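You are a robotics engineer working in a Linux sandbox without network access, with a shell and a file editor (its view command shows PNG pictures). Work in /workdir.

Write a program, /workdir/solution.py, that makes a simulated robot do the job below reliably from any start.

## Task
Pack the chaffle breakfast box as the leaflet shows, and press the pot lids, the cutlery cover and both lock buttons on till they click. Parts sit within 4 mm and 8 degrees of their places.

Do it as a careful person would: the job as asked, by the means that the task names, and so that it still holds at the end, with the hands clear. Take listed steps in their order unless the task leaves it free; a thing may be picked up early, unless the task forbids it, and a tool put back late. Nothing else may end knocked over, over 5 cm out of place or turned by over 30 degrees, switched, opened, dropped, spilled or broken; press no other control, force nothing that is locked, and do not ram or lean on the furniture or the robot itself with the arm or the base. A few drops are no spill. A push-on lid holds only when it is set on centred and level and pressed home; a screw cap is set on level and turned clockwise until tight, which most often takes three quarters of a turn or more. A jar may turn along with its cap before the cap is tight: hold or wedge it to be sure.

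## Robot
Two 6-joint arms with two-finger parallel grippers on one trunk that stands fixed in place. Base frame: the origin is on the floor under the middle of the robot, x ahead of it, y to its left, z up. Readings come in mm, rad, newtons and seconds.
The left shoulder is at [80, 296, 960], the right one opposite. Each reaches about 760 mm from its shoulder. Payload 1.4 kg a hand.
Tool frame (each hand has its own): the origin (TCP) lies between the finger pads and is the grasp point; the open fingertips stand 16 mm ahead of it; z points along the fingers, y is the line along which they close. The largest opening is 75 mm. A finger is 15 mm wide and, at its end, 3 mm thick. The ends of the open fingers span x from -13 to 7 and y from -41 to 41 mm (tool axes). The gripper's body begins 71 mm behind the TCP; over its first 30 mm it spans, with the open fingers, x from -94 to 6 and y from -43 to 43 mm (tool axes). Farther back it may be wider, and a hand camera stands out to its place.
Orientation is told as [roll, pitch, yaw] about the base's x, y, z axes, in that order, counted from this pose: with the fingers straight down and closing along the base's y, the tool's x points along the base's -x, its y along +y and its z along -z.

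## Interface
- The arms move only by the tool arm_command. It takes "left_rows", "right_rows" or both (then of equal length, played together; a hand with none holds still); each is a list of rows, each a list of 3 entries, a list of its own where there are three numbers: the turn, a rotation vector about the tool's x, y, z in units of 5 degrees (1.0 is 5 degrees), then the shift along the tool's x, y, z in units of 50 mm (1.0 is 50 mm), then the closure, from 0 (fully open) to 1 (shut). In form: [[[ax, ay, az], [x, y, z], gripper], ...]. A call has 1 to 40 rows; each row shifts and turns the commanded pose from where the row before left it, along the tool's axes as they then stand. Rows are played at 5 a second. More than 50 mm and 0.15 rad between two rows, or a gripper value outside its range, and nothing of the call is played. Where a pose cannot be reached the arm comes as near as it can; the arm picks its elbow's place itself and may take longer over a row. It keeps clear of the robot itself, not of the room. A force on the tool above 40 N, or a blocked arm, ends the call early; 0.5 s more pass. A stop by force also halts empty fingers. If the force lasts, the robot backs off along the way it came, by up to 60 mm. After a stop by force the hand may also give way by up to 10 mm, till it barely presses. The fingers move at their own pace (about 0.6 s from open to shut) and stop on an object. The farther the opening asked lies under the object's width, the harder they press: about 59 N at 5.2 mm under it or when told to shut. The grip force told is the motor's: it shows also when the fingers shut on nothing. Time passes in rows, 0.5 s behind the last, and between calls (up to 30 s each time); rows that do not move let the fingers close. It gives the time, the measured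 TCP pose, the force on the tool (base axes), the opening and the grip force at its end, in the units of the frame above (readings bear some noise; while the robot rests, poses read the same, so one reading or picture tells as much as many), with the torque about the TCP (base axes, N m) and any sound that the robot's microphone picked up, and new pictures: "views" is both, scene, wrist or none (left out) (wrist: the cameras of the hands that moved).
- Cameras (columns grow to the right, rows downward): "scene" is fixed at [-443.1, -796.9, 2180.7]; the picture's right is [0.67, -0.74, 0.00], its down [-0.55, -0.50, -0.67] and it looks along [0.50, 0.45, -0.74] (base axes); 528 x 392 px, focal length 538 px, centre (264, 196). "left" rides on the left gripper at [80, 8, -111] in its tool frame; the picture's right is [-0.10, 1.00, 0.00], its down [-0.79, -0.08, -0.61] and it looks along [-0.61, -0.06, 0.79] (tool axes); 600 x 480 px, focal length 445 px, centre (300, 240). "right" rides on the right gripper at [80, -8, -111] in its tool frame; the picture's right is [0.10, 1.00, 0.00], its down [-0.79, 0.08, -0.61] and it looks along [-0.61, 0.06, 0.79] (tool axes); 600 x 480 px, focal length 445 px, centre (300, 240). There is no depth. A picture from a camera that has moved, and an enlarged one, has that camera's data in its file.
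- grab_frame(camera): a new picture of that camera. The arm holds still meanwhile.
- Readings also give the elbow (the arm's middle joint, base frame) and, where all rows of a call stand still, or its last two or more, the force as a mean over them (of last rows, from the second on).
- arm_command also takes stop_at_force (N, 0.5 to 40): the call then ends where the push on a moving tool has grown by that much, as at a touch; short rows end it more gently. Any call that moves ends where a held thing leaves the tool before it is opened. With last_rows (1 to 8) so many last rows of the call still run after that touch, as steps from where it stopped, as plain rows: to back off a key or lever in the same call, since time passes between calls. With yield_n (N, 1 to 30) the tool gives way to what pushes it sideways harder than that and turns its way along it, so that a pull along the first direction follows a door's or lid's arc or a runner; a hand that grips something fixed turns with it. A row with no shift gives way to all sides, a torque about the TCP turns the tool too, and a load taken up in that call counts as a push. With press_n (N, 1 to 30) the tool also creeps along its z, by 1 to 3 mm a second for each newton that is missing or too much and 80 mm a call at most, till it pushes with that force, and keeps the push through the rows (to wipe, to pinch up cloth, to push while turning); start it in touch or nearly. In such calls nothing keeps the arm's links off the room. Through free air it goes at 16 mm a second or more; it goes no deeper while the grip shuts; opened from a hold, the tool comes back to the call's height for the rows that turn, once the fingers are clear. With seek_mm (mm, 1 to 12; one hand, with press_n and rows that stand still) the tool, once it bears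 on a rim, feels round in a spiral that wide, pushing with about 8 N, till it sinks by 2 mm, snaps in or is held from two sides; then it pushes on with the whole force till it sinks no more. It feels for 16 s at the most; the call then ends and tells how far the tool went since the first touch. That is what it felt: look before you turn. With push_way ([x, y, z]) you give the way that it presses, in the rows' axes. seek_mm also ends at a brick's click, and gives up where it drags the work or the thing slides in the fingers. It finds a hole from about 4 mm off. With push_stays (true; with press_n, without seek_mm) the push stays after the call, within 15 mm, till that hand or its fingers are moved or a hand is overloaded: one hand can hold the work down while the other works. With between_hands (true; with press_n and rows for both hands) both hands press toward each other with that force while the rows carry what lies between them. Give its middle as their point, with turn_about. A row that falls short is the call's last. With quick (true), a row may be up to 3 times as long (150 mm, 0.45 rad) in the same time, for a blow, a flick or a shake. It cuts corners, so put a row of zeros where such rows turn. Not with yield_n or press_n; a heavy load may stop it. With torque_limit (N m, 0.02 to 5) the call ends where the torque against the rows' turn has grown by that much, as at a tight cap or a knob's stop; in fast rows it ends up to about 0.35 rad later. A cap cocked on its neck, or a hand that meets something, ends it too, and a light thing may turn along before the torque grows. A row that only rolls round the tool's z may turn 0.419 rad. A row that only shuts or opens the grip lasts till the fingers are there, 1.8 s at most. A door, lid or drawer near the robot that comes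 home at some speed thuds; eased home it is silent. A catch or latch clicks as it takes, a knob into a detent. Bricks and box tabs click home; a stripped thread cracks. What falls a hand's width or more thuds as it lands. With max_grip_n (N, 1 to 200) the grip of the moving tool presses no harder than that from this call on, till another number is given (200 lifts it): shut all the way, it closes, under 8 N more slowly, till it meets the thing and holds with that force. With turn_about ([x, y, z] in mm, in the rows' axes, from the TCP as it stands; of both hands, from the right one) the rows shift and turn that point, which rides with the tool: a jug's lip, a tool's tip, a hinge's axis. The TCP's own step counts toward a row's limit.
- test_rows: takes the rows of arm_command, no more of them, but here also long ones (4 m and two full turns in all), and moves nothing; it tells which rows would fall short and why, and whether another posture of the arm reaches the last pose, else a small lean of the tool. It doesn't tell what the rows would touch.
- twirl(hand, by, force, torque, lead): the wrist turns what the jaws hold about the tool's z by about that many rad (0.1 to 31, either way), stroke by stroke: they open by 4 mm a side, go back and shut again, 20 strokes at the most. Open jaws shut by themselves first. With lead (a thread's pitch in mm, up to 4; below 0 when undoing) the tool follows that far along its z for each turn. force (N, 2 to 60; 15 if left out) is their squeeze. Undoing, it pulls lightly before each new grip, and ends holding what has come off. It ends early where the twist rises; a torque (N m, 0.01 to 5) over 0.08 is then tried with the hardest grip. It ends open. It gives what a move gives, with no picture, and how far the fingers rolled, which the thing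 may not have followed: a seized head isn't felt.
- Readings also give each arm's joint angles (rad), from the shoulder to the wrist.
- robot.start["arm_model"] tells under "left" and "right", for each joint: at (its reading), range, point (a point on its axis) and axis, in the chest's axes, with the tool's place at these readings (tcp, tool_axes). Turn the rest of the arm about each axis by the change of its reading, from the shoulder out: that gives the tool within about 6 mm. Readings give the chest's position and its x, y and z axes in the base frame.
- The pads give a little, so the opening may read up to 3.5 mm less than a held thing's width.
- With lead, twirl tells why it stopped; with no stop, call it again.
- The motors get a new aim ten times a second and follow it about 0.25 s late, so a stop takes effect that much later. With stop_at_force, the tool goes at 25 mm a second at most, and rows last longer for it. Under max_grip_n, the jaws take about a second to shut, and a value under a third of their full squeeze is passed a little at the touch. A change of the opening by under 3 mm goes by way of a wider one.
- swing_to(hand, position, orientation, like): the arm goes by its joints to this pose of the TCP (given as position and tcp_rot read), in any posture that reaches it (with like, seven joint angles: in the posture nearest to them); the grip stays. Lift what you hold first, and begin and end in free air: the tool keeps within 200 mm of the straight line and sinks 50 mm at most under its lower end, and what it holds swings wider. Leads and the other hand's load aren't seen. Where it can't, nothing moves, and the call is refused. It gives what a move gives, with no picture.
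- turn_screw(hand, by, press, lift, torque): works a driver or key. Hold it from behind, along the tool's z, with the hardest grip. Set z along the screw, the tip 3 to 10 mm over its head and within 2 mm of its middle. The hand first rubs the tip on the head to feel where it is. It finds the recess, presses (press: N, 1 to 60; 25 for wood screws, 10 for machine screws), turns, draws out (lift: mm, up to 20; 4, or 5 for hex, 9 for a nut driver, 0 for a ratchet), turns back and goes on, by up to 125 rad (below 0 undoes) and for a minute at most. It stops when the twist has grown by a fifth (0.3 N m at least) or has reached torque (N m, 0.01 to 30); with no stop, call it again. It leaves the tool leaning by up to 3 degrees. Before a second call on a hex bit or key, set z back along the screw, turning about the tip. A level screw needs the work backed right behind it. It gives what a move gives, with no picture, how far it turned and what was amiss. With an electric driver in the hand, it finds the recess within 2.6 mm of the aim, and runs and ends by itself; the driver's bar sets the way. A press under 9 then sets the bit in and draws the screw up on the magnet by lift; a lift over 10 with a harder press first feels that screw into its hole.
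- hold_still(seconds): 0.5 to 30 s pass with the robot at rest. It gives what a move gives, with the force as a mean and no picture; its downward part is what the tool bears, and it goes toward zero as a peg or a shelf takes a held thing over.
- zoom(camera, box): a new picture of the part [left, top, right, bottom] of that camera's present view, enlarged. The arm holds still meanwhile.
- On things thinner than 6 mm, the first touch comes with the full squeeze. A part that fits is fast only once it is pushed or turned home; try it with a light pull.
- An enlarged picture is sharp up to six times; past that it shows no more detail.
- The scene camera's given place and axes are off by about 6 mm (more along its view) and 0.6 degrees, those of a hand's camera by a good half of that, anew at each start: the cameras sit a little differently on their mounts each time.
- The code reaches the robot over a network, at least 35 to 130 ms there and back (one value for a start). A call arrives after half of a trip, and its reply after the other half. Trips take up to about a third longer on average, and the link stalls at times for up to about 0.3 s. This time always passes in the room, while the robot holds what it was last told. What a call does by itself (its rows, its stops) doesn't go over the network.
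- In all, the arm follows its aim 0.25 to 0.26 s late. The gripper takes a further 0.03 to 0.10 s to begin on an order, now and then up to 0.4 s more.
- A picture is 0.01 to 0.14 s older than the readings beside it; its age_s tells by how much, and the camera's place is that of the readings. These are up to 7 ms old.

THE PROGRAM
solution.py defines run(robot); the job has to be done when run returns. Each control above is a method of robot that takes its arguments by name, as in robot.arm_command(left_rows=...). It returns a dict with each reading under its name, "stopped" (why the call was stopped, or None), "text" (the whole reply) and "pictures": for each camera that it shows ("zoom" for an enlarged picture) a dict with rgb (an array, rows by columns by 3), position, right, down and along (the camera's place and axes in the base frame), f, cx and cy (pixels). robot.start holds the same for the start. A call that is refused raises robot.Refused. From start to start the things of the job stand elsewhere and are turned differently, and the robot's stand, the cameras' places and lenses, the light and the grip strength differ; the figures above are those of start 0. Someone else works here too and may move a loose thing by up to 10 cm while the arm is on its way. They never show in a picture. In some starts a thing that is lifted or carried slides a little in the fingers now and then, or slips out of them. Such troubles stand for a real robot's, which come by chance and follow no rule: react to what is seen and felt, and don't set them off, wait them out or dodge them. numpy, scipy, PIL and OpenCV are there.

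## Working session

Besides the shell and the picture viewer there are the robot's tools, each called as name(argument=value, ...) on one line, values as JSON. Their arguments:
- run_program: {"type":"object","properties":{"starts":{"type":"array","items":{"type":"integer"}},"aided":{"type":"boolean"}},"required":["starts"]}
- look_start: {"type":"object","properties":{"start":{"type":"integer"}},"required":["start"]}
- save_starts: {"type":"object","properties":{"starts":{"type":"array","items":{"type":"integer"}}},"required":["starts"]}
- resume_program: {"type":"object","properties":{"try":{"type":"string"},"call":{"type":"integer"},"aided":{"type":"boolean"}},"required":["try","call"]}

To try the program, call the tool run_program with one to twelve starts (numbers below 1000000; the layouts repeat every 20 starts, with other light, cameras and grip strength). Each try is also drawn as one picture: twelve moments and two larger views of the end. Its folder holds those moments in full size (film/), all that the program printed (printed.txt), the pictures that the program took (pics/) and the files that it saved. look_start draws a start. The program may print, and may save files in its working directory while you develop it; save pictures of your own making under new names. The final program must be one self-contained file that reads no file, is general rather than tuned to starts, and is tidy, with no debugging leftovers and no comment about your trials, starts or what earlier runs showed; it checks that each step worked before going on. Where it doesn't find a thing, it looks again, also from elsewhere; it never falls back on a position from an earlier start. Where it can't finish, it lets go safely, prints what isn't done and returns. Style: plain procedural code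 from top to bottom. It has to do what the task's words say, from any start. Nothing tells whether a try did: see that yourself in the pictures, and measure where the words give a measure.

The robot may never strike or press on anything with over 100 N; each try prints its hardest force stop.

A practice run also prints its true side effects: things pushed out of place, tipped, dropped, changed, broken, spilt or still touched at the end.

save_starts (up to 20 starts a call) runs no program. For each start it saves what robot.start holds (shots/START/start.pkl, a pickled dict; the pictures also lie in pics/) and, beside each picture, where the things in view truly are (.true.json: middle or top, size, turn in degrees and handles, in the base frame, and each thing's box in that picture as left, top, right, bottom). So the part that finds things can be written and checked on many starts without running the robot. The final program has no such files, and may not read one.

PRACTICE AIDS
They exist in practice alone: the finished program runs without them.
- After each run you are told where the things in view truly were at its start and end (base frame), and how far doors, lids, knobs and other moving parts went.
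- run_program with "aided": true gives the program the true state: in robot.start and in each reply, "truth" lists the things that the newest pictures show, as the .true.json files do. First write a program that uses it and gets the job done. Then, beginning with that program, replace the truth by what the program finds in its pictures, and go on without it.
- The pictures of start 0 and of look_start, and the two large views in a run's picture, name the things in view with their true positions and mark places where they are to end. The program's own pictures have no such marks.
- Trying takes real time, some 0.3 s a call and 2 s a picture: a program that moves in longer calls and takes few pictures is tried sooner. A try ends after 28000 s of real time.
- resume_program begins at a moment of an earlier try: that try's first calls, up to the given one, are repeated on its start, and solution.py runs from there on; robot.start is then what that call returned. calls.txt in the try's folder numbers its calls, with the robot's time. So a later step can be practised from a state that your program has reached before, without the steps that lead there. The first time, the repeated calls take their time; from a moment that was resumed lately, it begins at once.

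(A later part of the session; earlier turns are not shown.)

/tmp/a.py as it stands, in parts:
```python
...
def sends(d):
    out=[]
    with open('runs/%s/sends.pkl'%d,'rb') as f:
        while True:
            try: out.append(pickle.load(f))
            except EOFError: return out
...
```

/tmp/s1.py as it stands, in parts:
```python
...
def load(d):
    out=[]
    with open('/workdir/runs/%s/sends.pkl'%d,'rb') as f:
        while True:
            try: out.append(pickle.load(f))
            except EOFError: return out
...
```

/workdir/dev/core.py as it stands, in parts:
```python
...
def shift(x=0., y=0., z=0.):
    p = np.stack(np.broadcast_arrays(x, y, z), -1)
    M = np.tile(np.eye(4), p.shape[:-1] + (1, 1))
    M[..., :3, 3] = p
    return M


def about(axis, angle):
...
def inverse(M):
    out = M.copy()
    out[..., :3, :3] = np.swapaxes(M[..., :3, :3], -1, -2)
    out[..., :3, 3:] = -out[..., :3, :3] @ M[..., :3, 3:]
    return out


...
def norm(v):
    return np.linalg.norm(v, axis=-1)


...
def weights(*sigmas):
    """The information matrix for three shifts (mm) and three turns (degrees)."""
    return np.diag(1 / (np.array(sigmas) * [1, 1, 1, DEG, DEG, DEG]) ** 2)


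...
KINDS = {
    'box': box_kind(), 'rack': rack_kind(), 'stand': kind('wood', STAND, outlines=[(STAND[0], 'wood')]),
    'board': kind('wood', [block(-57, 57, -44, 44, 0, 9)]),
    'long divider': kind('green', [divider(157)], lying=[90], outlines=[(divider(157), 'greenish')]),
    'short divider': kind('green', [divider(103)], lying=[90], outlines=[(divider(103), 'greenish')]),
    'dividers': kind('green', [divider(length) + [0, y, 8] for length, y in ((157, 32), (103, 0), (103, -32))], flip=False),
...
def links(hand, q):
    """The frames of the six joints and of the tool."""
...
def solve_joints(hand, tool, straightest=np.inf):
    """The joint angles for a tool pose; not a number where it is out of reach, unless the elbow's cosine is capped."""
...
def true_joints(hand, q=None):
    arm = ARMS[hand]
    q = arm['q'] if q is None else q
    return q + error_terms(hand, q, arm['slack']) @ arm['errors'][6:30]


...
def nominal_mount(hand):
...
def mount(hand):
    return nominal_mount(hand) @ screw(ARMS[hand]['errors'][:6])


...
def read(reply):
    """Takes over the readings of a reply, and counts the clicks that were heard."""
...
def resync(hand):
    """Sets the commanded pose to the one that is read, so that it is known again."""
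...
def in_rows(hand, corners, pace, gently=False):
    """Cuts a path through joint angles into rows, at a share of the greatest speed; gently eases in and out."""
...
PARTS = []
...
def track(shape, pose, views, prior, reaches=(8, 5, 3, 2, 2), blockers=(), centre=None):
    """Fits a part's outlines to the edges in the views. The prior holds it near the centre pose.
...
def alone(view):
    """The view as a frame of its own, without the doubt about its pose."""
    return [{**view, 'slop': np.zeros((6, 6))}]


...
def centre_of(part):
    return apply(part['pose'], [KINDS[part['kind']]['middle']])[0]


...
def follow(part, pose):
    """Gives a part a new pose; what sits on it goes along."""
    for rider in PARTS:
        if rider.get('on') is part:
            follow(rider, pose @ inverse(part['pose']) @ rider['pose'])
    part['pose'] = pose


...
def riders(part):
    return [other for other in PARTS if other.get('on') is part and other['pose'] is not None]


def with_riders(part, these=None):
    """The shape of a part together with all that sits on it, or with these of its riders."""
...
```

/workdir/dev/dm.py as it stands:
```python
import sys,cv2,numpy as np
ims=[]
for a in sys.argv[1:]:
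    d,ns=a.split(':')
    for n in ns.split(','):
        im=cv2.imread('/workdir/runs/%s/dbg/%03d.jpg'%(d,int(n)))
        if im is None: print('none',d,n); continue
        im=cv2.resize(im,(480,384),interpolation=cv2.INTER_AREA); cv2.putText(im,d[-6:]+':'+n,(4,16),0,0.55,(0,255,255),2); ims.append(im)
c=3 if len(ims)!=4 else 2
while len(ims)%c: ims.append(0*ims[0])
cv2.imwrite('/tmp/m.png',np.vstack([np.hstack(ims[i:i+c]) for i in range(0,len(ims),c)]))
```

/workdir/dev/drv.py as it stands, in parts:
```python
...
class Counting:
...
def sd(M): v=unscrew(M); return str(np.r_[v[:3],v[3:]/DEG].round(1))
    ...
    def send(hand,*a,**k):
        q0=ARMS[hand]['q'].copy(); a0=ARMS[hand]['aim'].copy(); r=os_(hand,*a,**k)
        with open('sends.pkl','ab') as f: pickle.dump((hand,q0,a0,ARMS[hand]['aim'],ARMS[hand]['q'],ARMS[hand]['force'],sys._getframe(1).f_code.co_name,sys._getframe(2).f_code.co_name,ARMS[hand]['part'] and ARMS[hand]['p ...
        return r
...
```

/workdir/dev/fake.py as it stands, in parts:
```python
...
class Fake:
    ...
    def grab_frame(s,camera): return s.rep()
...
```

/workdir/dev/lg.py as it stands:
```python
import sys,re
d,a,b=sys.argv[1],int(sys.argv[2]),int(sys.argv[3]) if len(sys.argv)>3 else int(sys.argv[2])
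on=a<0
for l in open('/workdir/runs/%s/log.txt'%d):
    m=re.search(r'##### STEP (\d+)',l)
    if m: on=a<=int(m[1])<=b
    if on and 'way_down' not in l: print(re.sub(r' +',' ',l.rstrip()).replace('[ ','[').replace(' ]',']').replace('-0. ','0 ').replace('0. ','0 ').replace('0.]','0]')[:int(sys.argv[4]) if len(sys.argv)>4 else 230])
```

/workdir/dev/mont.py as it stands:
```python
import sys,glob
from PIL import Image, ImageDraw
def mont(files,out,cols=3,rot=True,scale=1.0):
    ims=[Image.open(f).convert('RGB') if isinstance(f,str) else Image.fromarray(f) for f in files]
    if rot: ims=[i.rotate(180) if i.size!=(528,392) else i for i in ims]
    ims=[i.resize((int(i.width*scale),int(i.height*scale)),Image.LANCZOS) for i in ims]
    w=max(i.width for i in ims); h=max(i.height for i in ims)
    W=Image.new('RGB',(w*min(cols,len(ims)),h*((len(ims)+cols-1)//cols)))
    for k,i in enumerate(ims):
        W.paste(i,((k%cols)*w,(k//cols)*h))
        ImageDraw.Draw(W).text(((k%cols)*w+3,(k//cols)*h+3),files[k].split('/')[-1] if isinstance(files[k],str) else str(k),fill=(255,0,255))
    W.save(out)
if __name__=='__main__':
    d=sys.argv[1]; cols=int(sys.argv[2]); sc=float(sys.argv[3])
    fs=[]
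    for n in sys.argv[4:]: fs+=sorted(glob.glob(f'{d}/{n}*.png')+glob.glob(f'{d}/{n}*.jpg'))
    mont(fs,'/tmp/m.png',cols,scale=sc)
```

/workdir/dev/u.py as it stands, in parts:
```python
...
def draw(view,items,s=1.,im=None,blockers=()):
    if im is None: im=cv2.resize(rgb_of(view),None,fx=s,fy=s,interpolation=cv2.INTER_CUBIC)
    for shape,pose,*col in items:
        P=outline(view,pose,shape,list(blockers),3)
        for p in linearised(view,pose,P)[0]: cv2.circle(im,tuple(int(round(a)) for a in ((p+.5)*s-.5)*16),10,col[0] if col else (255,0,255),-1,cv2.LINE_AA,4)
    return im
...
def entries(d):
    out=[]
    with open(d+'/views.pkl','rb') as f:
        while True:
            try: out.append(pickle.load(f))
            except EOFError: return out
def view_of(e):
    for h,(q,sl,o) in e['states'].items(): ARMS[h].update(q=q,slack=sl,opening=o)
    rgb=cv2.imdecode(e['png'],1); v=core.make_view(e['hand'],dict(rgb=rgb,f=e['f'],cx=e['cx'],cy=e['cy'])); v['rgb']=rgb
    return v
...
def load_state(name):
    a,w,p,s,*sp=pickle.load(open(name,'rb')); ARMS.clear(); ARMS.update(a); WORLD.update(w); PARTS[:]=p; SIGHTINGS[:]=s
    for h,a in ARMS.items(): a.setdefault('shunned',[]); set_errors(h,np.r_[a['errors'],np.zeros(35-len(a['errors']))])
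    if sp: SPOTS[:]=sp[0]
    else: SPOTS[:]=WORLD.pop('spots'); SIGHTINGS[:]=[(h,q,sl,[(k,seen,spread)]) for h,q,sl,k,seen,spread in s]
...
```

```bash
cd /workdir; for s in 20 21 22 24 25 26 28; do echo "== $s"; grep -E "!!!|GIVING|TIME" runs/023_start$s/log.txt | cut -c1-130; done
```

```text
== 20
 292.9 c210 p58 recover !!! the fingers met something beside the long divider [25.0, 22.0]
 492.7 c363 p86 recover !!! the fingers met something beside the sausage [29.2, 22.0]
 956.5 c713 p151 recover !!! the pot lid sits askew [49.1, 49.4]
 981.4 c726 p152 recover !!! the pot lid is not in the right hand [49.1, 60.5]
1083.6 c800 p188 recover !!! the pot lid is not to be seen [49.1, 60.5]
1133.8 c833 p204 recover !!! no hand can get hold of the pot lid [49.1, 60.5]
1152.0 c845 p210 recover !!! no hand can get hold of the pot lid [49.1, 60.5]
1162.5 c855 p215 GIVING UP STEP 13 no hand can get hold of the pot lid
1196.2 c875 p219 recover !!! the box is not where it was [49.1, 2.3]
1410.2 c1011 p246 TIME UP 17
== 21
 313.1 c213 p65 recover !!! the long divider is not where it was [17.4, 22.0]
 786.7 c590 p147 recover !!! the fingers met something beside the chaffle [50.6, 22.0]
 848.1 c636 p155 recover !!! the chaffle has slid in the fingers [12.0, 22.0]
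== 22
 362.6 c241 p63 recover !!! the short divider is not where it was [19.1, 22.0]
 388.0 c256 p70 recover !!! the short divider is not where it was [19.1, 22.0]
 411.7 c271 p77 recover !!! the short divider is not where it was [20.9, 22.0]
 436.4 c284 p83 recover !!! the short divider is not where it was [19.2, 22.0]
 458.3 c297 p89 recover !!! the short divider is not where it was [18.4, 22.0]
 478.9 c310 p95 GIVING UP STEP 1 the short divider is not where it was
 600.6 c398 p109 recover !!! the left arm stopped: stopped in row 13 (left hand): the held thing left the tool; the commanded pose
== 24
 495.4 c359 p86 recover !!! the fingers met something beside the ice pack [66.3, 54.9]
 909.1 c676 p148 recover !!! the box is not where it was [42.7, 2.0]
 966.5 c695 p155 recover !!! the box is not where it was [42.7, 2.0]
1058.0 c725 p166 recover !!! no hand can get hold of the ice pack [42.7, 12.3]
1116.3 c769 p188 recover !!! no hand can get hold of the ice pack [42.7, 12.3]
1138.9 c779 p193 recover !!! no hand can get hold of the ice pack [42.7, 12.3]
1154.7 c789 p198 GIVING UP STEP 14 no hand can get hold of the ice pack
== 25
 287.2 c201 p55 recover !!! the long divider is not where it was [21.1, 21.9]
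 305.9 c214 p61 recover !!! the long divider is not where it was [25.0, 21.9]
 329.0 c227 p67 recover !!! the long divider is not where it was [25.0, 21.9]
 355.2 c240 p73 recover !!! the long divider is not where it was [26.1, 21.9]
 395.3 c263 p84 recover !!! the long divider is not where it was [26.1, 21.9]
 471.9 c306 p105 GIVING UP STEP 0 the long divider is not where it was
== 26
 298.6 c206 p58 recover !!! the long divider is not where it was [23.1, 30.0]
 356.5 c254 p70 recover !!! the short divider is not where it was [24.1, 30.0]
 731.8 c545 p130 recover !!! the fingers met something beside the chaffle [59.1, 23.9]
 751.2 c559 p131 recover !!! the fingers did not shut on the chaffle [58.6, 23.9]
 759.9 c563 p132 recover !!! the chaffle is not where it was [50.4, 23.9]
 771.4 c573 p137 recover !!! no hand can get hold of the chaffle [50.4, 23.9]
 786.9 c585 p143 recover !!! no hand can get hold of the chaffle [50.4, 23.9]
 798.7 c595 p148 GIVING UP STEP 9 no hand can get hold of the chaffle
1040.9 c787 p179 recover !!! the fingers did not shut on the button [42.4, 48.3]
1047.5 c791 p180 recover !!! the button is not where it was [42.4, 46.6]
== 28
 539.5 c399 p92 recover !!! the sausage does not go in [19.4, 21.9]
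 666.5 c503 p113 recover !!! the fingers met something beside the chaffle [35.2, 21.9]
1064.3 c797 p167 recover !!! the fingers did not shut on the button [48.6, 47.8]
1076.8 c808 p168 recover !!! the fingers did not shut on the button [48.6, 33.1]
1091.1 c820 p169 recover !!! the fingers did not shut on the button [48.6, 41.3]
1104.6 c831 p170 recover !!! the fingers did not shut on the button [48.6, 31.0]
1114.7 c835 p171 recover !!! the button is not where it was [48.6, 37.0]
```

```bash
cd /workdir; python3 dev/lg.py 023_start25 0 0 190 | grep -vE "settle|lower" | tail -42
```

```text
 287.2 c201 p55 look_for stand
 298.5 c211 p60 find_again -> stand True [632. 154. 751.] -70.64
 298.5 c211 p60 look_for -> [632. 154. 751.] [0 0.05 1.]
 298.5 c211 p60 grab left long divider [661. 164. 775.] mark 9.85 which 0 span 3 lean36 roll3 at [-28. 0 58.] slant [0 0 0]
 305.9 c214 p61 observe stand s0.14 d[0 0 0 0 0 0] long divider s0.13 d[0 0 0 0 0 0] warp [0 0 0 0 0 0]
 305.9 c214 p61 recover !!! the long divider is not where it was [25.0, 21.9]
 305.9 c214 p61 look_for stand
 318.0 c224 p66 find_again -> stand True [633. 154. 750] -70.37
 318.0 c224 p66 look_for -> [633. 154. 750] [0 0.06 1.]
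 318.0 c224 p66 grab left long divider [662. 164. 775.] mark 6.75 which 0 span 3 lean38 roll4 at [-17. 0 56.] slant [0 0 0]
 329.0 c227 p67 observe stand s0.44 d[-0.2 1.9 0.4 0 0 0.1] long divider s0.29 d[-0.2 1.9 0.4 0 0 0.1] warp [-1.1 0.7 1.6 0 0 -0]
 329.0 c227 p67 recover !!! the long divider is not where it was [25.0, 21.9]
 329.0 c227 p67 look_for stand
 342.2 c237 p72 find_again -> stand False [635. 155. 751.] -70.32
 342.2 c237 p72 find_again -> stand False [635. 155. 751.] -70.32
 342.2 c237 p72 look_for -> [635. 155. 751.] [0 0.06 1.]
 342.2 c237 p72 grab left long divider [664. 165. 776.] mark 12.86 which 0 span 3 lean45 roll4 at [-40 0 51.] slant [0 0 0]
 355.2 c240 p73 observe stand s0.10 d[0 0 0 0 0 0] long divider s0.15 d[0 0 0 0 0 0] warp [0 0 0 0 0 0]
 355.2 c240 p73 recover !!! the long divider is not where it was [26.1, 21.9]
 355.2 c240 p73 look_for stand
 366.2 c250 p78 find_again -> stand False [635. 155. 751.] -70.32
 366.2 c250 p78 find_again -> stand False [635. 155. 751.] -70.32
 382.3 c260 p83 find_again -> stand False [635. 155. 751.] -70.32
 382.3 c260 p83 find_again -> stand False [635. 155. 751.] -70.32
 382.3 c260 p83 look_for -> [635. 155. 751.] [0 0.06 1.]
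 382.3 c260 p83 grab left long divider [664. 165. 776.] mark 11.25 which 0 span 3 lean61 roll4 at [29. 0 54.] slant [0 0 0]
 395.3 c263 p84 observe stand s0.14 d[0 0 0 0 0 0] long divider s0.02 d[0 0 0 0 0 0] warp [0 0 0 0 0 0]
 395.3 c263 p84 recover !!! the long divider is not where it was [26.1, 21.9]
 395.3 c263 p84 look_for stand
 407.1 c273 p89 find_again -> stand False [635. 155. 751.] -70.32
 407.1 c273 p89 find_again -> stand False [635. 155. 751.] -70.32
 424.5 c283 p94 find_again -> stand False [635. 155. 751.] -70.32
 424.5 c283 p94 find_again -> stand False [635. 155. 751.] -70.32
 442.1 c293 p99 find_again -> stand False [635. 155. 751.] -70.32
 442.1 c293 p99 find_again -> stand False [635. 155. 751.] -70.32
 442.1 c293 p99 look_for -> [635. 155. 751.] [0 0.06 1.]
 442.1 c293 p99 look_for long divider
 458.8 c303 p104 look_for -> [678. 140 772.] [0 0.04 1.]
 458.8 c303 p104 seat_error -> long divider [271.2 218.6 1.2] 75.41
 458.8 c303 p104 grab left long divider [678. 140 772.] mark 4.38 which 0 span 3 lean51 roll2 at [28. 0 46.] slant [0 0 0]
 471.9 c306 p105 observe stand s0.07 d[0 0 0 0 0 0] long divider s0.01 d[0 0 0 0 0 0] warp [0 0 0 0 0 -0]
 471.9 c306 p105 GIVING UP STEP 0 the long divider is not where it was
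```

```bash
cd /workdir; python3 dev/lg.py 023_start25 0 0 190 | grep -vE "settle|lower" | grep -A16 "drag box" | cut -c1-190; python3 dev/dm.py 023_start25:47,48,54,60,66,72
```

```text
 234.9 c166 p47 drag box [-37.6 -161.9 -0.8 0 0 0] lean15 roll0
 243.9 c171 p47 drag -> [404. -77. 779.]
 245.4 c173 p48 observe box s0.87 d[2.4 3. 0.1 0 -0.2 -1.3] warp [0.1 -0.2 0.2 0 0.1 0]
 245.4 c173 p48 grab left short divider [630 158. 775.] mark 6.19 which 0 span 9 UNSOUND lean24 roll10 at [3. 0 51.] slant [10 0 10]
 252.6 c176 p49 observe stand s0.88 d[0.6 3.2 -0.2 0.1 0 0.1] short divider s0.99 d[0.8 3.2 -0.2 0.1 0 0] warp [0.1 0.7 -1.1 -0.1 0 -0]
 261.1 c182 p49 grab -> opening 2.50
 262.5 c183 p49 drag stand [3.6 -44.5 0.1 0 0 9.3] lean24 roll11
 269.7 c188 p49 drag -> [629. 152. 752.]
 269.7 c188 p49 look_for stand
 279.3 c198 p54 find_again -> stand True [633. 154. 751.] -70.84
 279.3 c198 p54 look_for -> [633. 154. 751.] [0 0.04 1.]
 279.3 c198 p54 grab left long divider [662. 164. 775.] mark 11.14 which 0 span 3 lean60 roll2 at [30 0 46.] slant [0 0 0]
 287.2 c201 p55 observe stand s0.04 d[0 0 0 0 0 0] long divider s0.06 d[0 0 0 0 0 0] warp [0 0 0 0 0 -0]
 287.2 c201 p55 recover !!! the long divider is not where it was [21.1, 21.9]
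 287.2 c201 p55 look_for stand
 298.5 c211 p60 find_again -> stand True [632. 154. 751.] -70.64
 298.5 c211 p60 look_for -> [632. 154. 751.] [0 0.05 1.]
```

View /tmp/m.png

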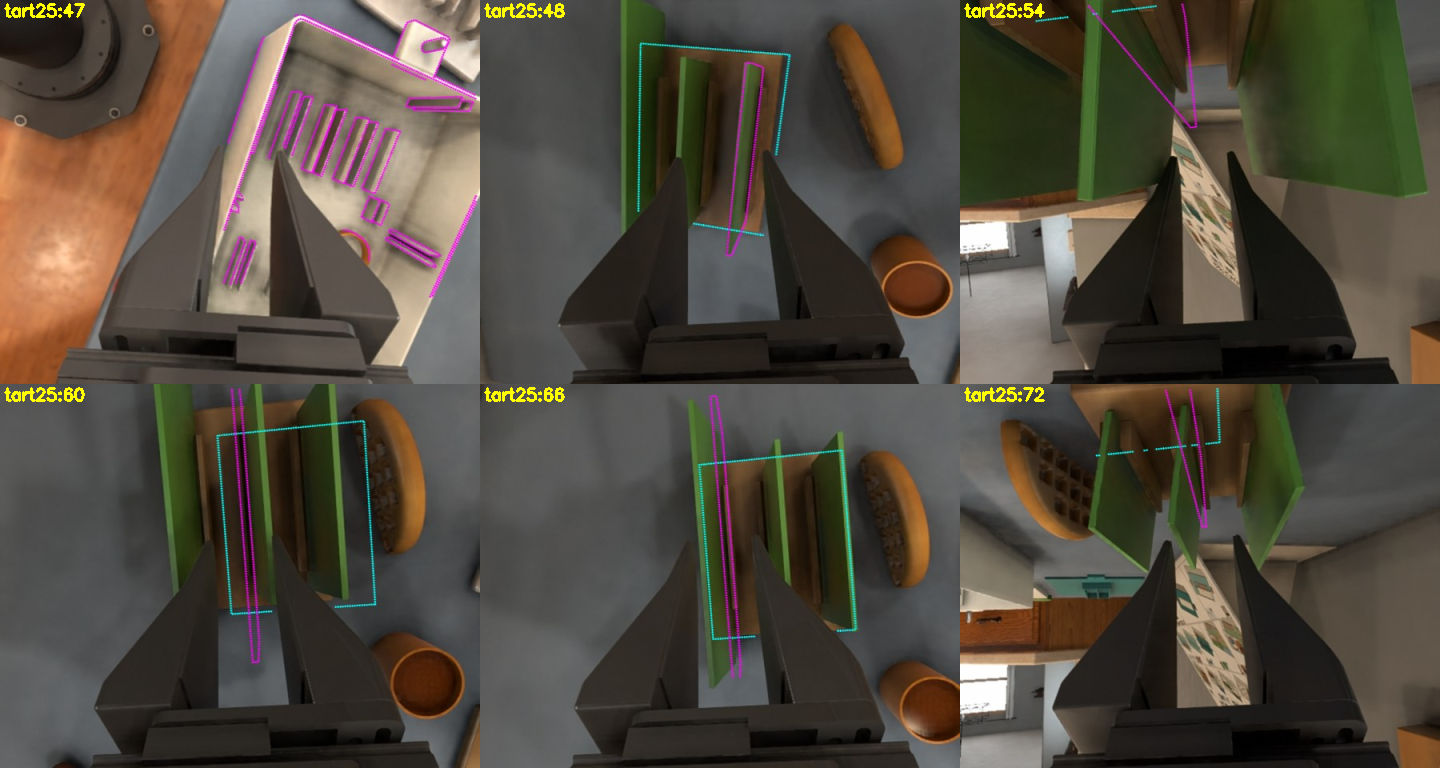

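```bash
cd /workdir; ls ck | grep "^25_"; sed -n 1,47p dev/u.py | cut -c1-200 | grep -nE "def |LOG" ; cat > /tmp/j1.py <<'EOF'
import sys; sys.path.insert(0,'/workdir/dev')
import drv; from drv import *
load_state('/workdir/states/start5/state.pkl')
E=entries('/workdir/runs/023_start25'); print(E[60].keys() if hasattr(E[60],'keys') else len(E[60]))
ims=[]
keep=[p for p in PARTS if p['kind'] in('chaffle','sausage','rack','board','ice pack')]
for i in (48,49,50,51,52,53,54,60,66,72,78,83):
    v=view_of(E[i]); e=E[i]
    print(i,v['hand'],np.round(e['q'],2),np.round(e['slack'],1))
    ims.append(cv2.resize(draw(v,[(KINDS[p['kind']],p['pose'],(255,0,255)) for p in keep]),(400,320)))
cv2.imwrite('/tmp/m.png',np.vstack([np.hstack(ims[k:k+4]) for k in (0,4,8)])[...,::-1])
EOF
python3 /tmp/j1.py
```

```text
25_118.5.ck
8:def reset():
12:def rgb_of(view): return view['rgb'] if 'rgb' in view else np.clip((view['soft']/512)**2-4,0,255).astype(np.uint8)
13:def draw(view,items,s=1.,im=None,blockers=()):
19:LOG=[]
20:def log(*a):
21:    with open('log.txt','a') as f: print('%6.1f #%d'%(WORLD.get('t') or 0,len(LOG)),*a,file=f)
22:def record(keep=True):
25:    def rd(reply):
29:    def mv(hand,pic):
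30:        v=orig(hand,pic); v['n']=len(LOG)
32:        LOG.append(None)
36:def entries(d):
42:def view_of(e):
46:def save_state(name='state.pkl'):
dict_keys(['hand', 'f', 'cx', 'cy', 'png', 'states', 'truth', 'tag', 't'])Traceback (most recent call last):
  File "/tmp/j1.py", line 9, in <module>
    print(i,v['hand'],np.round(e['q'],2),np.round(e['slack'],1))
                               ~^^^^^
KeyError: 'q'
```

```bash
cd /workdir; sed -n 22,45p dev/u.py; sed -n 1,94p src/c_arm.py
```

```text
def record(keep=True):
    """log every picture (png) with arm states and truth"""
    orig=core.make_view; oread=core.read
    def rd(reply):
        if 'truth' in reply: WORLD['truth']=reply['truth']
        WORLD['t']=reply.get('t',WORLD.get('t'))
        return oread(reply)
    def mv(hand,pic):
        v=orig(hand,pic); v['n']=len(LOG)
        e=dict(hand=hand,f=pic['f'],cx=pic['cx'],cy=pic['cy'],png=cv2.imencode('.png',pic['rgb'],[cv2.IMWRITE_PNG_COMPRESSION,1])[1],states=v['states'],truth=WORLD.get('truth'),tag=WORLD.get('tag'),t=WORLD.get('t'))
        LOG.append(None)
        with open('views.pkl','ab') as f: pickle.dump(e,f)
        return v
    core.make_view=mv; core.read=rd
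def entries(d):
    out=[]
    with open(d+'/views.pkl','rb') as f:
        while True:
            try: out.append(pickle.load(f))
            except EOFError: return out
def view_of(e):
    for h,(q,sl,o) in e['states'].items(): ARMS[h].update(q=q,slack=sl,opening=o)
    rgb=cv2.imdecode(e['png'],1); v=core.make_view(e['hand'],dict(rgb=rgb,f=e['f'],cx=e['cx'],cy=e['cy'])); v['rgb']=rgb
    return v

# ---------------------------------------------------------------- the arms

SIDE = {'left': 1, 'right': -1}
OTHER = {'left': 'right', 'right': 'left'}
LOW = np.array([-2.583, -1.536, 0.42, -1.536, 0.25, -2.059])
HIGH = np.array([3.019, 2.059, 3.054, 1.536, 2.89, 2.059])
STICTION = np.array([0.12, 0.4, 0.3, 0.3, 0.25, 0.2]) * DEG
BACKLASH = np.array([0.12, 0.05, 0.05, 0.05, 0.05, 0.05]) * DEG
STIFFNESS = np.array([80, 80, 80, 30, 10, 10]) * 1e3
FULL_OPENING = 75.
FINGERTIP = 16.
FINGER = np.array([[16, -6, 5, 2.5], [-10, -30, 5.5, 6.5], [-20, -39, 6, 10], [-52, -68, 6, 23.5],
                   [-71, -94, 6, 24]])       # z, least x, greatest x, thickness
ARMS = {}
WORLD = {}


def shoulder(hand):
    return ARMS[hand]['base'][:3, 3]


def set_errors(hand, errors):
    """Takes over an arm's errors; 'skew' leads from the frame of its readings to the true one."""
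    nominal = shift(60, 300 * SIDE[hand], 960)
    base = nominal @ screw([*errors[30:], 0])
    ARMS[hand].update(errors=errors, base=base, skew=base @ inverse(nominal))


def links(hand, q):
    """The frames of the six joints and of the tool."""
    s, q = SIDE[hand], np.moveaxis(np.asarray(q, float), -1, 0)
    steps = [ARMS[hand]['base'] @ about(2, -s * q[0]), shift(20) @ about(1, q[1]),
             shift(z=264) @ about(1, q[2] - np.pi / 2), shift(245, 0, 60) @ about(1, q[3] - np.pi / 2),
             shift(z=-74) @ about(0, s * (q[4] - np.pi / 2)), about(2, s * q[5]),
             shift(-44, 0, -166.3) @ about(1, np.pi)]
    return list(itertools.accumulate(steps, np.matmul))


def joint_screws(hand, frames):
    """How each joint moves the tool, as six columns of screws in the base frame."""
    s = SIDE[hand]
    axes = np.array([F[:3, k] * sign for F, k, sign in zip(frames, (2, 1, 1, 1, 0, 2), (-s, 1, 1, 1, s, s))])
    return np.c_[np.cross([F[:3, 3] for F in frames[:6]], axes), axes].T


def solve_joints(hand, tool, straightest=np.inf):
    """The joint angles for a tool pose; not a number where it is out of reach, unless the elbow's cosine is capped."""
    s, tool = SIDE[hand], inverse(ARMS[hand]['base']) @ tool
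    wrist = apply(tool, [[-44, 0, -166.3]])[..., 0, :]
    swing = np.arctan2(wrist[..., 1], wrist[..., 0])
    M = about(2, -swing) @ tool @ about(1, np.pi)
    pitch = np.arctan2(M[..., 0, 2], M[..., 2, 2])
    out, up = norm(wrist[..., :2]) - 20 + 74 * np.sin(pitch), wrist[..., 2] + 74 * np.cos(pitch)
    upper, fore = 264, np.hypot(245, 60)
    with np.errstate(invalid='ignore'):
        bend = np.arccos(np.minimum((out ** 2 + up ** 2 - upper ** 2 - fore ** 2) / (2 * upper * fore), straightest))
    lift = np.arctan2(out, up) - np.arctan2(fore * np.sin(bend), upper + fore * np.cos(bend))
    elbow = bend + np.arctan2(60, 245)
    return np.stack([-s * swing, lift, elbow, pitch - lift - elbow + np.pi,
                     np.pi / 2 - s * np.arcsin(np.clip(M[..., 1, 2], -1, 1)),
                     s * np.arctan2(M[..., 1, 0], M[..., 1, 1])], -1)


def error_terms(hand, q, slack):
    """What a joint's true angle differs by from its reading: offset, sag, backlash, side of the load."""
    F = links(hand, q)
    p = [M[:3, 3] for M in F]
    centres = np.array([p[0], (p[1] + p[2]) / 2, (p[2] + p[3]) / 2, 0.3 * p[3] + 0.7 * p[4], p[4],
                        apply(F[6], [[-44, 0, -90]])[0]])
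    force = np.outer([0, 1.47, 0.98, 0.47, 0.4, 0.55], [0, 0, -9.81e-3])
    load = np.cumsum(np.c_[force, np.cross(centres, force)][::-1], 0)[::-1]
    torque = (load * joint_screws(hand, F).T).sum(1)
    return np.hstack([np.diag(v) for v in (np.ones(6), torque, slack, np.tanh(torque / 0.05))])


def true_joints(hand, q=None):
    arm = ARMS[hand]
    q = arm['q'] if q is None else q
    return q + error_terms(hand, q, arm['slack']) @ arm['errors'][6:30]


def read_joints(hand, true):
    """What the joints read when they truly stand at these angles."""
    return true + (true - ARMS[hand]['errors'][6:12]) - true_joints(hand, true - ARMS[hand]['errors'][6:12])


def tool_pose(hand):
    return links(hand, true_joints(hand))[6]


def joint_room(hand, q):
    """How far true joint angles are from the nearest limit; below zero where they cannot be had."""
    read = q - ARMS[hand]['errors'][6:12]
```

```bash
cd /workdir; sed -i "s/print(i,v\['hand'\],np.round(e\['q'\],2),np.round(e\['slack'\],1))/print(i,v['hand'],np.round(e['states'][v['hand']][0],2),np.round(e['states'][v['hand']][1],1))/" /tmp/j1.py; python3 /tmp/j1.py
```

```text
dict_keys(['hand', 'f', 'cx', 'cy', 'png', 'states', 'truth', 'tag', 't'])
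48 left [0.09 1.1  0.79 0.89 1.25 1.79] [-1.  1. -1. -1. -1.  1.]
49 left [0.49 0.72 0.89 1.26 1.78 1.56] [ 1. -1. -1.  1.  1. -1.]
50 left [0.3  0.43 1.18 1.25 1.54 1.42] [-1. -1.  1. -1. -1. -1.]
51 left [0.44 0.56 0.97 1.21 1.68 0.95] [ 1.  1. -1. -1.  1. -1.]
52 left [0.33 0.74 0.82 1.36 1.51 0.05] [-1.  1. -1.  1. -1. -1.]
53 left [ 0.16  0.43  1.21  1.16  1.48 -0.39] [-1. -1.  1. -1. -1. -1.]
54 left [ 0.1   1.22  0.7   0.46  0.73 -0.89] [-1.  1. -1. -1. -1. -1.]
60 left [-0.03  1.16  0.77  0.84  1.01  1.9 ] [-1.  1. -1.  1. -1.  1.]
66 left [-0.01  1.16  0.78  0.79  0.98  1.93] [-1.  1. -1. -1. -1.  1.]
72 left [ 0.04  1.15  0.64  0.82  0.88 -1.1 ] [-1.  1. -1. -1. -1. -1.]
78 left [0.41 0.48 1.26 1.15 1.76 0.68] [ 1. -1.  1. -1.  1. -1.]
83 left [ 0.11  0.99  1.18 -0.04  1.12 -0.8 ] [-1.  1. -1. -1. -1.  1.]
```

View /tmp/m.png

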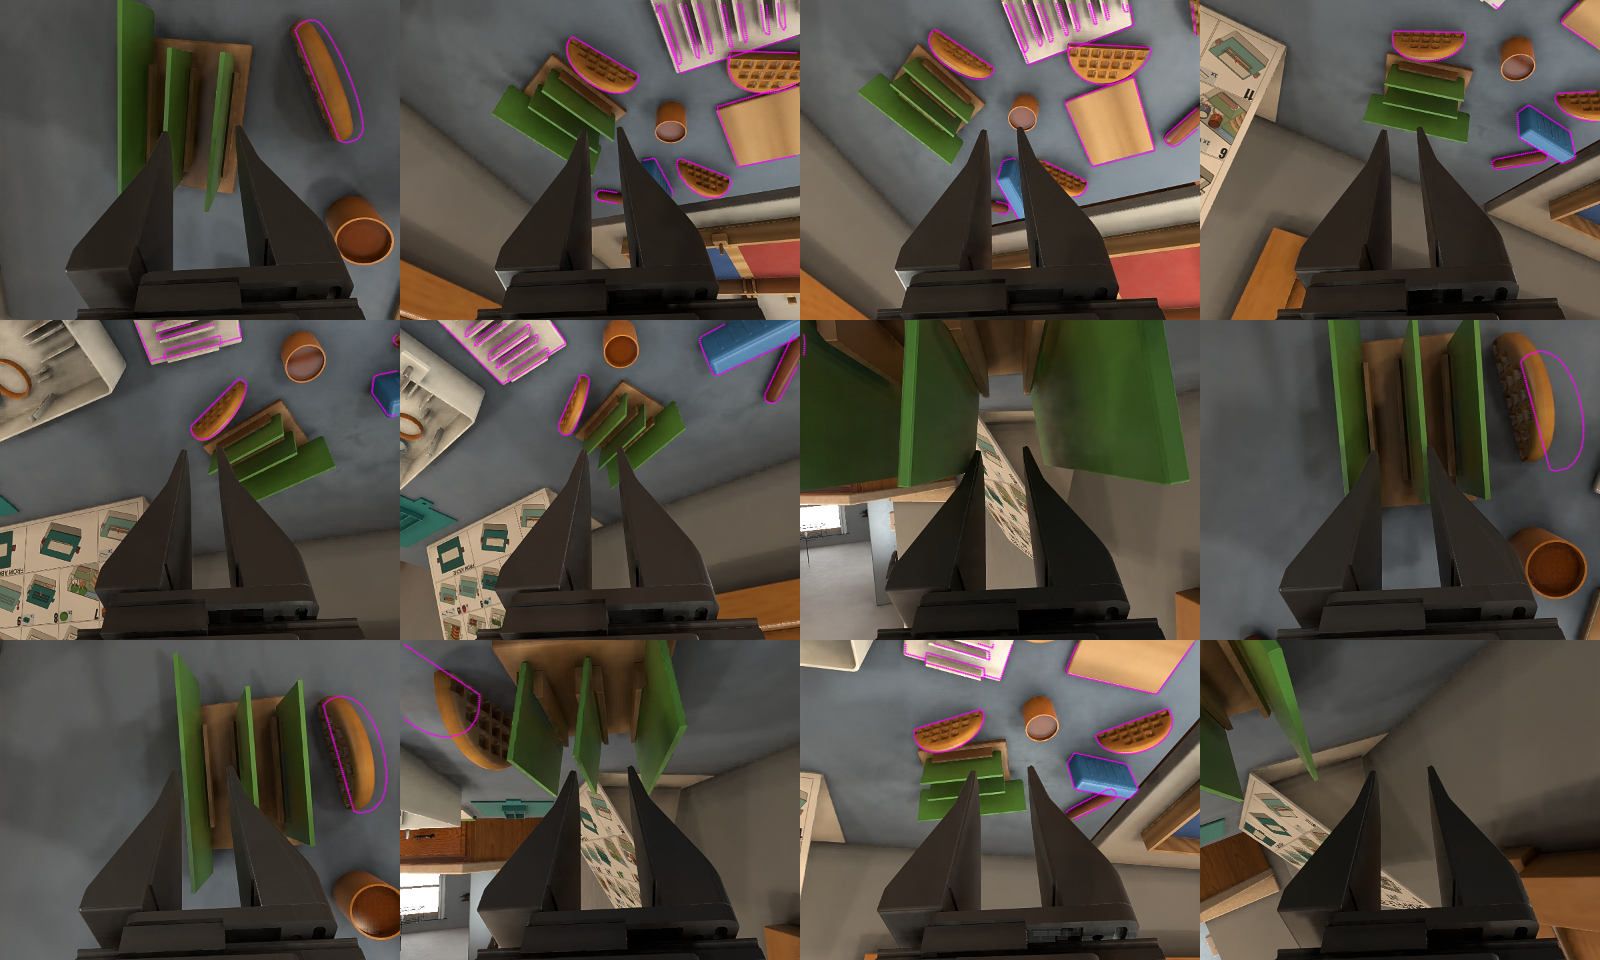

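```bash
cd /workdir; grep -n "^def take" -A16 src/e_vision.py; ls runs/023_start25/pics | sed -n 100,112p; cat > /tmp/j2.py <<'EOF'
import sys; sys.path.insert(0,'/workdir/dev')
import drv; from drv import *
run='/workdir/runs/'+sys.argv[1]
E=entries(run); S=[]
with open(run+'/sends.pkl','rb') as f:
    while True:
        try: S.append(pickle.load(f))
        except EOFError: break
for i in map(int,sys.argv[2].split(',')):
    h=E[i]['hand']; q=E[i]['states'][h][0]
    k=min((k for k in range(1,len(S)) if S[k][0]==h),key=lambda k:norm(S[k][1]-q))
    j=max(j for j in range(k) if S[j][0]==h)
    print(i,S[j][6],S[j][7],'move',np.degrees(S[j][3]-S[j][2]).round(),'end-aim',np.degrees(S[j][4]-S[j][3]).round(1),'pic-end',np.degrees(q-S[j][4]).round(2),'F',S[j][5].round())
EOF
python3 /tmp/j2.py 023_start25 48,49,50,54,60,66,72,83; python3 - <<'EOF'
import json,glob
fs=sorted(glob.glob('/workdir/runs/023_start25/pics/*.json'))
print([json.load(open(f)).get('age_s') for f in fs[40:70]])
EOF
```

```text
59:def take(hand):
60-    return make_view(hand, read(WORLD['robot'].grab_frame(camera=hand))['pictures'][hand])
61-
62-
63-def colour_map(view, colour):
64-    return COLOUR_TABLES[colour][view['codes']]
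65-
66-
67-def lookup(image, u):
68-    """The values of the pixels nearest to places in an image."""
69-    rows, columns = image.shape[:2]
70-    return image[np.clip(u[..., 1] + 0.5, 0, rows - 1).astype(int), np.clip(u[..., 0] + 0.5, 0, columns - 1).astype(int)]
71-
72-
73-def pixels(view, points):
74-    """Where points in the camera's frame appear."""
75-    return points[..., :2] / np.maximum(points[..., 2:], 1) * view['f'] + view['centre']
184_right.png
203_right.json
203_right.png
207_left.json
207_left.png
222_left.json
222_left.png
224_left.json
224_left.png
226_left.json
226_left.png
228_left.json
228_left.png
48 travel look_from move [ -2.  12. -22.  -3. -23.  43.] end-aim [ 0.   0.4 -1.6  0.9  0.2 -0.6] pic-end [0. 0. 0. 0. 0. 0.] F [-3. -0. -0.]
49 travel look_from move [ 19.  -5. -25.  41.  27. -27.] end-aim [-0.2 -0.1  1.2 -0.7 -0.2  0.2] pic-end [0. 0. 0. 0. 0. 0.] F [-1.  0. -1.]
50 travel look_from move [-11. -16.  18.  -2. -14.  -8.] end-aim [-0.1 -0.3 -0.4  0.4  0.2  0.3] pic-end [0. 0. 0. 0. 0. 0.] F [ 3. -1.  3.]
54 travel look_from move [ -3.  45. -30. -40. -43. -29.] end-aim [ 0.3  0.3 -0.2  0.3  0.3  0.1] pic-end [0. 0. 0. 0. 0. 0.] F [-11.  -0.  -1.]
60 travel look_from move [-21.  54. -58.  24. -36.  29.] end-aim [-0.1 -0.2  1.3 -0.7  0.1 -0.4] pic-end [0. 0. 0. 0. 0. 0.] F [-10.  -1.  -2.]
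66 travel look_from move [-33.  29.  -2. -29. -58. 126.] end-aim [-0.  -0.5  0.7 -0.2  0.2 -0.5] pic-end [0. 0. 0. 0. 0. 0.] F [-1. -0.  0.]
72 travel look_from move [-11.  32. -17. -16. -41. -36.] end-aim [ 0.3 -0.6  0.  -0.5 -0.   0.2] pic-end [0. 0. 0. 0. 0. 0.] F [-13.  -0.  -0.]
83 travel look_from move [-12.  33. -18. -46. -32.  26.] end-aim [-0.1 -0.2 -0.2  0.4 -0.2 -0.5] pic-end [0. 0. 0. 0. 0. 0.] F [-3.  0.  0.]
[0.133, 0.128, 0.114, 0.132, 0.125, 0.119, 0.108, 0.124, 0.121, 0.12, 0.127, 0.124, 0.129, 0.137, 0.132, 0.119, 0.109, 0.126, 0.121, 0.128, 0.131, 0.122, 0.139, 0.131, 0.114, 0.123, 0.136, 0.134, 0.117, 0.135]
```

```bash
cd /workdir; cat > /tmp/j3.py <<'EOF'
import sys; sys.path.insert(0,'/workdir/dev')
import drv; from drv import *
load_state('/workdir/states/start5/state.pkl')
run='/workdir/runs/023_start25'
E=entries(run); fs=[f for f in sorted(glob.glob(run+'/pics/*.json')) if not os.path.basename(f).startswith('000')]
print(len(E),len(fs)); print(json.load(open(fs[60])))
for i in (48,49,54,60,66,72,83):
    j=json.load(open(fs[i])); h=E[i]['hand']; q=E[i]['states'][h][0]
    T=inverse(ARMS[h]['skew'])@links(h,q)[6]; C=T@nominal_mount(h)
    print(i,os.path.basename(fs[i]),(np.array(j['position'])-C[:3,3]).round(1),np.degrees(np.cross(C[:3,2],j['along'])).round(1))
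EOF
python3 /tmp/j3.py; sed -n 205,216p runs/023_start25/calls.txt | cut -c1-200
```

```text
105 105
{'position': [625.7, 182.7, 993.7], 'right': [-0.9472, -0.2172, -0.2357], 'down': [-0.2312, 0.9723, 0.0326], 'along': [0.2221, 0.0854, -0.9713], 'f': 445.2, 'cx': 300.0, 'cy': 240.0, 'age_s': 0.131}
48 207_left.json [-0.7 -0.8 -0.4] [ 0.2 -0.2  0. ]
49 222_left.json [-0.8 -0.7 -0.4] [ 0.2 -0.2 -0. ]
54 234_left.json [-1.4 -0.9 -0.9] [-0.2 -0.1 -0. ]
60 248_left.json [-1.1 -1.3 -0.5] [0.2 0.1 0. ]
66 262_left.json [-0.6 -0.8 -0.5] [ 0.2 -0.1  0. ]
72 276_left.json [-1.5  0.4 -1.5] [-0.2 -0.1  0.1]
83 301_left.json [-0.5 -0.5 -0.2] [-0.2 -0.1 -0.1]
205 292.5 s grab_frame
206 294.0 s arm_command
207 294.1 s grab_frame
208 296.9 s arm_command
209 297.0 s grab_frame
210 298.5 s arm_command
211 298.6 s grab_frame
212 303.5 s arm_command
213 305.9 s arm_command
214 306.0 s grab_frame
215 309.2 s arm_command
216 309.2 s grab_frame
```

```bash
cd /workdir; cat > /tmp/j4.py <<'EOF'
import sys; sys.path.insert(0,'/workdir/dev')
import drv; from drv import *
load_state('/workdir/states/start5/state.pkl')
run='/workdir/runs/023_start25'; E=entries(run)
st=[p for p in PARTS if p['kind']=='stand'][0]
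for p in PARTS:
    if 'divider' in p['kind']: p['on']=st
print(st['pose'].round(3)); print([(inverse(st['pose'])@r['pose'])[:3,3].round(1) for r in riders(st)])
follow(st,shift(633,154,740)@about(2,(-70.8)*DEG))
views=[view_of(E[i]) for i in range(49,54)]
sh=with_riders(st)
for pr in (weights(10,10,0.3,0.05,0.05,5),weights(10,10,3,3,3,5)):
    f=track(sh,st['pose'],views,pr,(10,7,5,3,2,2)); print(sd(f[0]),f[2:4])
f=track(sh,st['pose'],views,weights(10,10,0.3,0.05,0.05,5),(10,7,5,3,2,2)); follow(st,f[0])
ch=min((p for p in PARTS if p['kind']=='chaffle'),key=lambda p:norm(centre_of(p)-centre_of(st))); ch['on']=st
sh=with_riders(st); ims=[]
for i in (54,60,66,72,83):
    v=view_of(E[i]); h='left'; q=true_joints(h); C=v['pose']; res=[]
    for j in range(6):
        for d in np.arange(-8,8.1,2):
            dq=np.zeros(6); dq[j]=d*DEG*(0.4 if j<3 else 1)
            C2=links(h,q+dq)[6]@mount(h); start=C@inverse(C2)@st['pose']
            f=track(sh,start,alone(v),weights(8,8,8,3,3,3),(12,8,5,3,2,2)); res.append((f[2],f[3],f[0]))
    s,c,P=max(res,key=lambda r:r[0]); C2=st['pose']@inverse(P)@C; T2=C2@inverse(mount(h))
    print(i,'%.2f'%s,c,'tool err',sd(inverse(links(h,q)[6])@T2),'dq',np.degrees(solve_joints(h,T2)-q).round(1))
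    ims.append(cv2.resize(draw(v,[(sh,P)]),(400,320)))
cv2.imwrite('/tmp/m.png',np.hstack(ims)[...,::-1])
EOF
python3 /tmp/j4.py
```

```text
[[ -0.02   1.    -0.   661.79]
 [ -1.    -0.02  -0.   157.09]
 [ -0.     0.     1.   739.93]
 [  0.     0.     0.     1.  ]]
[array([ 0., 32.,  8.]), array([ 0., -0.,  8.]), array([  0., -32.,   8.])]
[637.1 155.3 739.8   0.   -0.  -70.7] (np.float64(0.5384608131092953), 865)
[638.8 156.  743.5   8.6  -5.8 -70.5] (np.float64(0.6702050066559593), 867)
54 0.26 154 tool err [-13.9   6.9   1.5  -0.5   3.6   1.9] dq [  1.4   9.8 -24.2  16.    3.9  -2.3]
60 0.53 326 tool err [-22.6 -20.   -6.8  -0.5  -1.6   0. ] dq [ -2.6  15.2 -30.   17.6   0.8  -3.7]
66 0.50 429 tool err [ 2.  -8.7 -2.1 -4.2 -0.6 -2.8] dq [-0.5  nan  nan  nan -1.2 -0.6]
72 0.20 276 tool err [ 11.6 -17.6   1.7   6.4   3.3  -7. ] dq [-0.1  nan  nan  nan -0.3  0.8]
83 0.51 167 tool err [-5.4 -3.6  0.4 -0.5  0.3  0.6] dq [ 0.8 -0.7  0.9 -0.5  1.2  0. ]
```

View /tmp/m.png

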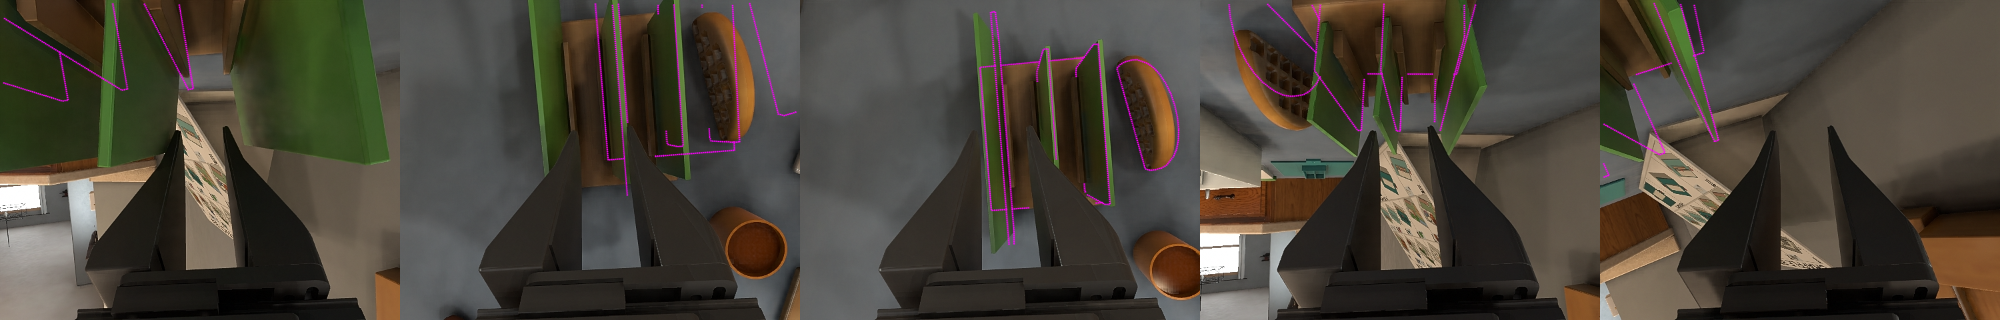

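```bash
cd /workdir; cp solution.py dev/solution_dev.py; cat > solution.py <<'EOF'
import sys; sys.path.insert(0,'/workdir/dev')
import drv; from drv import *
def run(robot):
    load_state('/workdir/states/start5/state.pkl'); E=entries('/workdir/runs/023_start25'); WORLD['robot']=robot
    for a in ARMS.values(): a['sag']=np.zeros(6)
    core.read(robot.start); h='left'; ARMS[h]['closure']=1-25/75; core.resync(h); q0=ARMS[h]['q'].copy()
    def shots(tag):
        ims=[]
        for k in range(4):
            r=robot.grab_frame(camera=h); p=r['pictures'][h]; ims.append(cv2.cvtColor(p['rgb'],cv2.COLOR_RGB2GRAY).astype(np.float32)[:200])
            print(tag,k,r.get('t'),'left_position' in r,r.get('left_position'),np.round(p['position'],1),p.get('age_s'))
            if k>=1: robot.hold_still(seconds=0.5)
        print('   shifts',[np.round(cv2.phaseCorrelate(i,ims[-1])[0],1) for i in ims[:-1]])
    for i,gently in ((60,False),(72,False),(60,True),(54,False)):
        q=E[i]['states'][h][0]
        r=send(h,in_rows(h,[ARMS[h]['aim'],q+np.array([0,-0.1,0,0,0,0])*(i==54)],1.,gently),1); print('end',r['t'],r['left_position'],r['left_wrist_force'])
        shots('%d %s'%(i,gently))
        send(h,in_rows(h,[ARMS[h]['aim'],ARMS[h]['aim']-[0,0.2,0,0,0,0],q0],0.7),1)
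EOF
```

```text
(no output)
```

resume_program(try="023_start25", call=212)

```text
start 25: the program ran to its end; ended at 351 s after 37 calls; force stops 0; side effects: none; picture: runs/024_start25/film.png
truly, at the start (base frame, mm): breakfast box middle [584.0, -93.0, 778.0], turned -84.0 degrees; long divider middle [708.0, 158.0, 775.0], turned -91.0 degrees; short divider middle [676.0, 158.0, 775.0], turned -91.0 degrees; short divider middle [644.0, 159.0, 775.0], turned -91.0 degrees; ice pack middle [606.0, 343.0, 766.0], turned 87.0 degrees; chaffle half middle [317.0, 174.0, 763.0], turned -92.0 degrees; chaffle half middle [579.0, 121.0, 763.0], turned 120.0 degrees; chaffle half middle [422.0, 209.0, 749.0], turned -29.0 degrees; chaffle half middle [534.0, 355.0, 763.0], turned 128.0 degrees; sausage link middle [690.0, 373.0, 750.0], turned -33.0 degrees; sausage link middle [340.0, 320.0, 750.0], turned 34.0 degrees; syrup pot middle [400.0, -28.0, 759.0], turned 178.0 degrees; cream cheese pot middle [401.0, -87.0, 759.0], turned 97.0 degrees; breakfast box lid middle [595.0, -403.0, 748.0], turned -89.0 degrees; travel fork middle [394.0, -466.0, 744.0], turned -83.0 degrees; travel spoon middle [333.0, -470.0, 744.0], turned 103.0 degrees
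truly, at the end (base frame, mm): breakfast box middle [424.0, -77.0, 778.0], turned -85.0 degrees; long divider middle [681.0, 167.0, 775.0], turned -70.0 degrees; short divider middle [646.0, 155.0, 775.0], turned -70.0 degrees; short divider middle [616.0, 145.0, 775.0], turned -70.0 degrees; ice pack middle [606.0, 343.0, 766.0], turned 87.0 degrees; chaffle half middle [317.0, 174.0, 763.0], turned -92.0 degrees; chaffle half middle [579.0, 121.0, 763.0], turned 120.0 degrees; chaffle half middle [422.0, 209.0, 749.0], turned -29.0 degrees; sausage link middle [690.0, 373.0, 750.0], turned -33.0 degrees; sausage link middle [340.0, 320.0, 750.0], turned 34.0 degrees; cream cheese pot middle [370.0, -277.0, 759.0], turned 79.0 degrees; breakfast box lid middle [595.0, -403.0, 748.0], turned -89.0 degrees; travel fork middle [394.0, -466.0, 744.0], turned -83.0 degrees; travel spoon middle [333.0, -470.0, 744.0], turned 103.0 degrees; pot lid middle [468.0, -561.0, 745.0], turned -82.0 degrees; pot lid middle [356.0, -346.0, 745.0], turned -156.0 degrees
end 305.2 [656.5, 191.6, 855.3] [-5.4, -0.3, -2.0]
60 False 0 None False None [624.2 182.5 987.5] 0.111
60 False 1 None False None [624.6 182.3 988.5] 0.117
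60 False 2 None False None [625.3 182.5 990.9] 0.125
60 False 3 None False None [625.4 182.5 991. ] 0.134
   shifts [array([29.7,  0.1]), array([29. , -0.2]), array([0.2, 0. ])]
end 316.6 [667.6, 197.4, 868.1] [-10.2, 0.1, -1.4]
72 False 0 None False None [626.7 327.  883.6] 0.14
72 False 1 None False None [625.4 326.8 882.6] 0.14
72 False 2 None False None [627.5 327.  885.8] 0.125
72 False 3 None False None [627.6 327.  885.9] 0.11
   shifts [array([-0.1,  0. ]), array([-0.2, -0.1]), array([-0.2, -0.1])]
end 329.4 [654.5, 190.4, 856.3] [-8.7, -0.7, -0.5]
60 True 0 None False None [623.5 181.  990.2] 0.133
60 True 1 None False None [623.6 181.  990.5] 0.122
60 True 2 None False None [624.2 181.1 993. ] 0.117
60 True 3 None False None [624.2 181.1 993.1] 0.126
   shifts [array([23.8,  0. ]), array([19.7,  0. ]), array([0.2, 0. ])]
end 340.8 [692.1, 130.2, 905.9] [3.7, 0.2, -1.3]
54 False 0 None False None [656.3 262.7 884.7] 0.128
54 False 1 None False None [657.2 263.1 885.8] 0.128
54 False 2 None False None [658.6 262.9 888.5] 0.136
54 False 3 None False None [658.7 262.9 888.6] 0.121
   shifts [array([-0.5, -0.9]), array([-0.5, -0.9]), array([-0.2, -0.2])]
```

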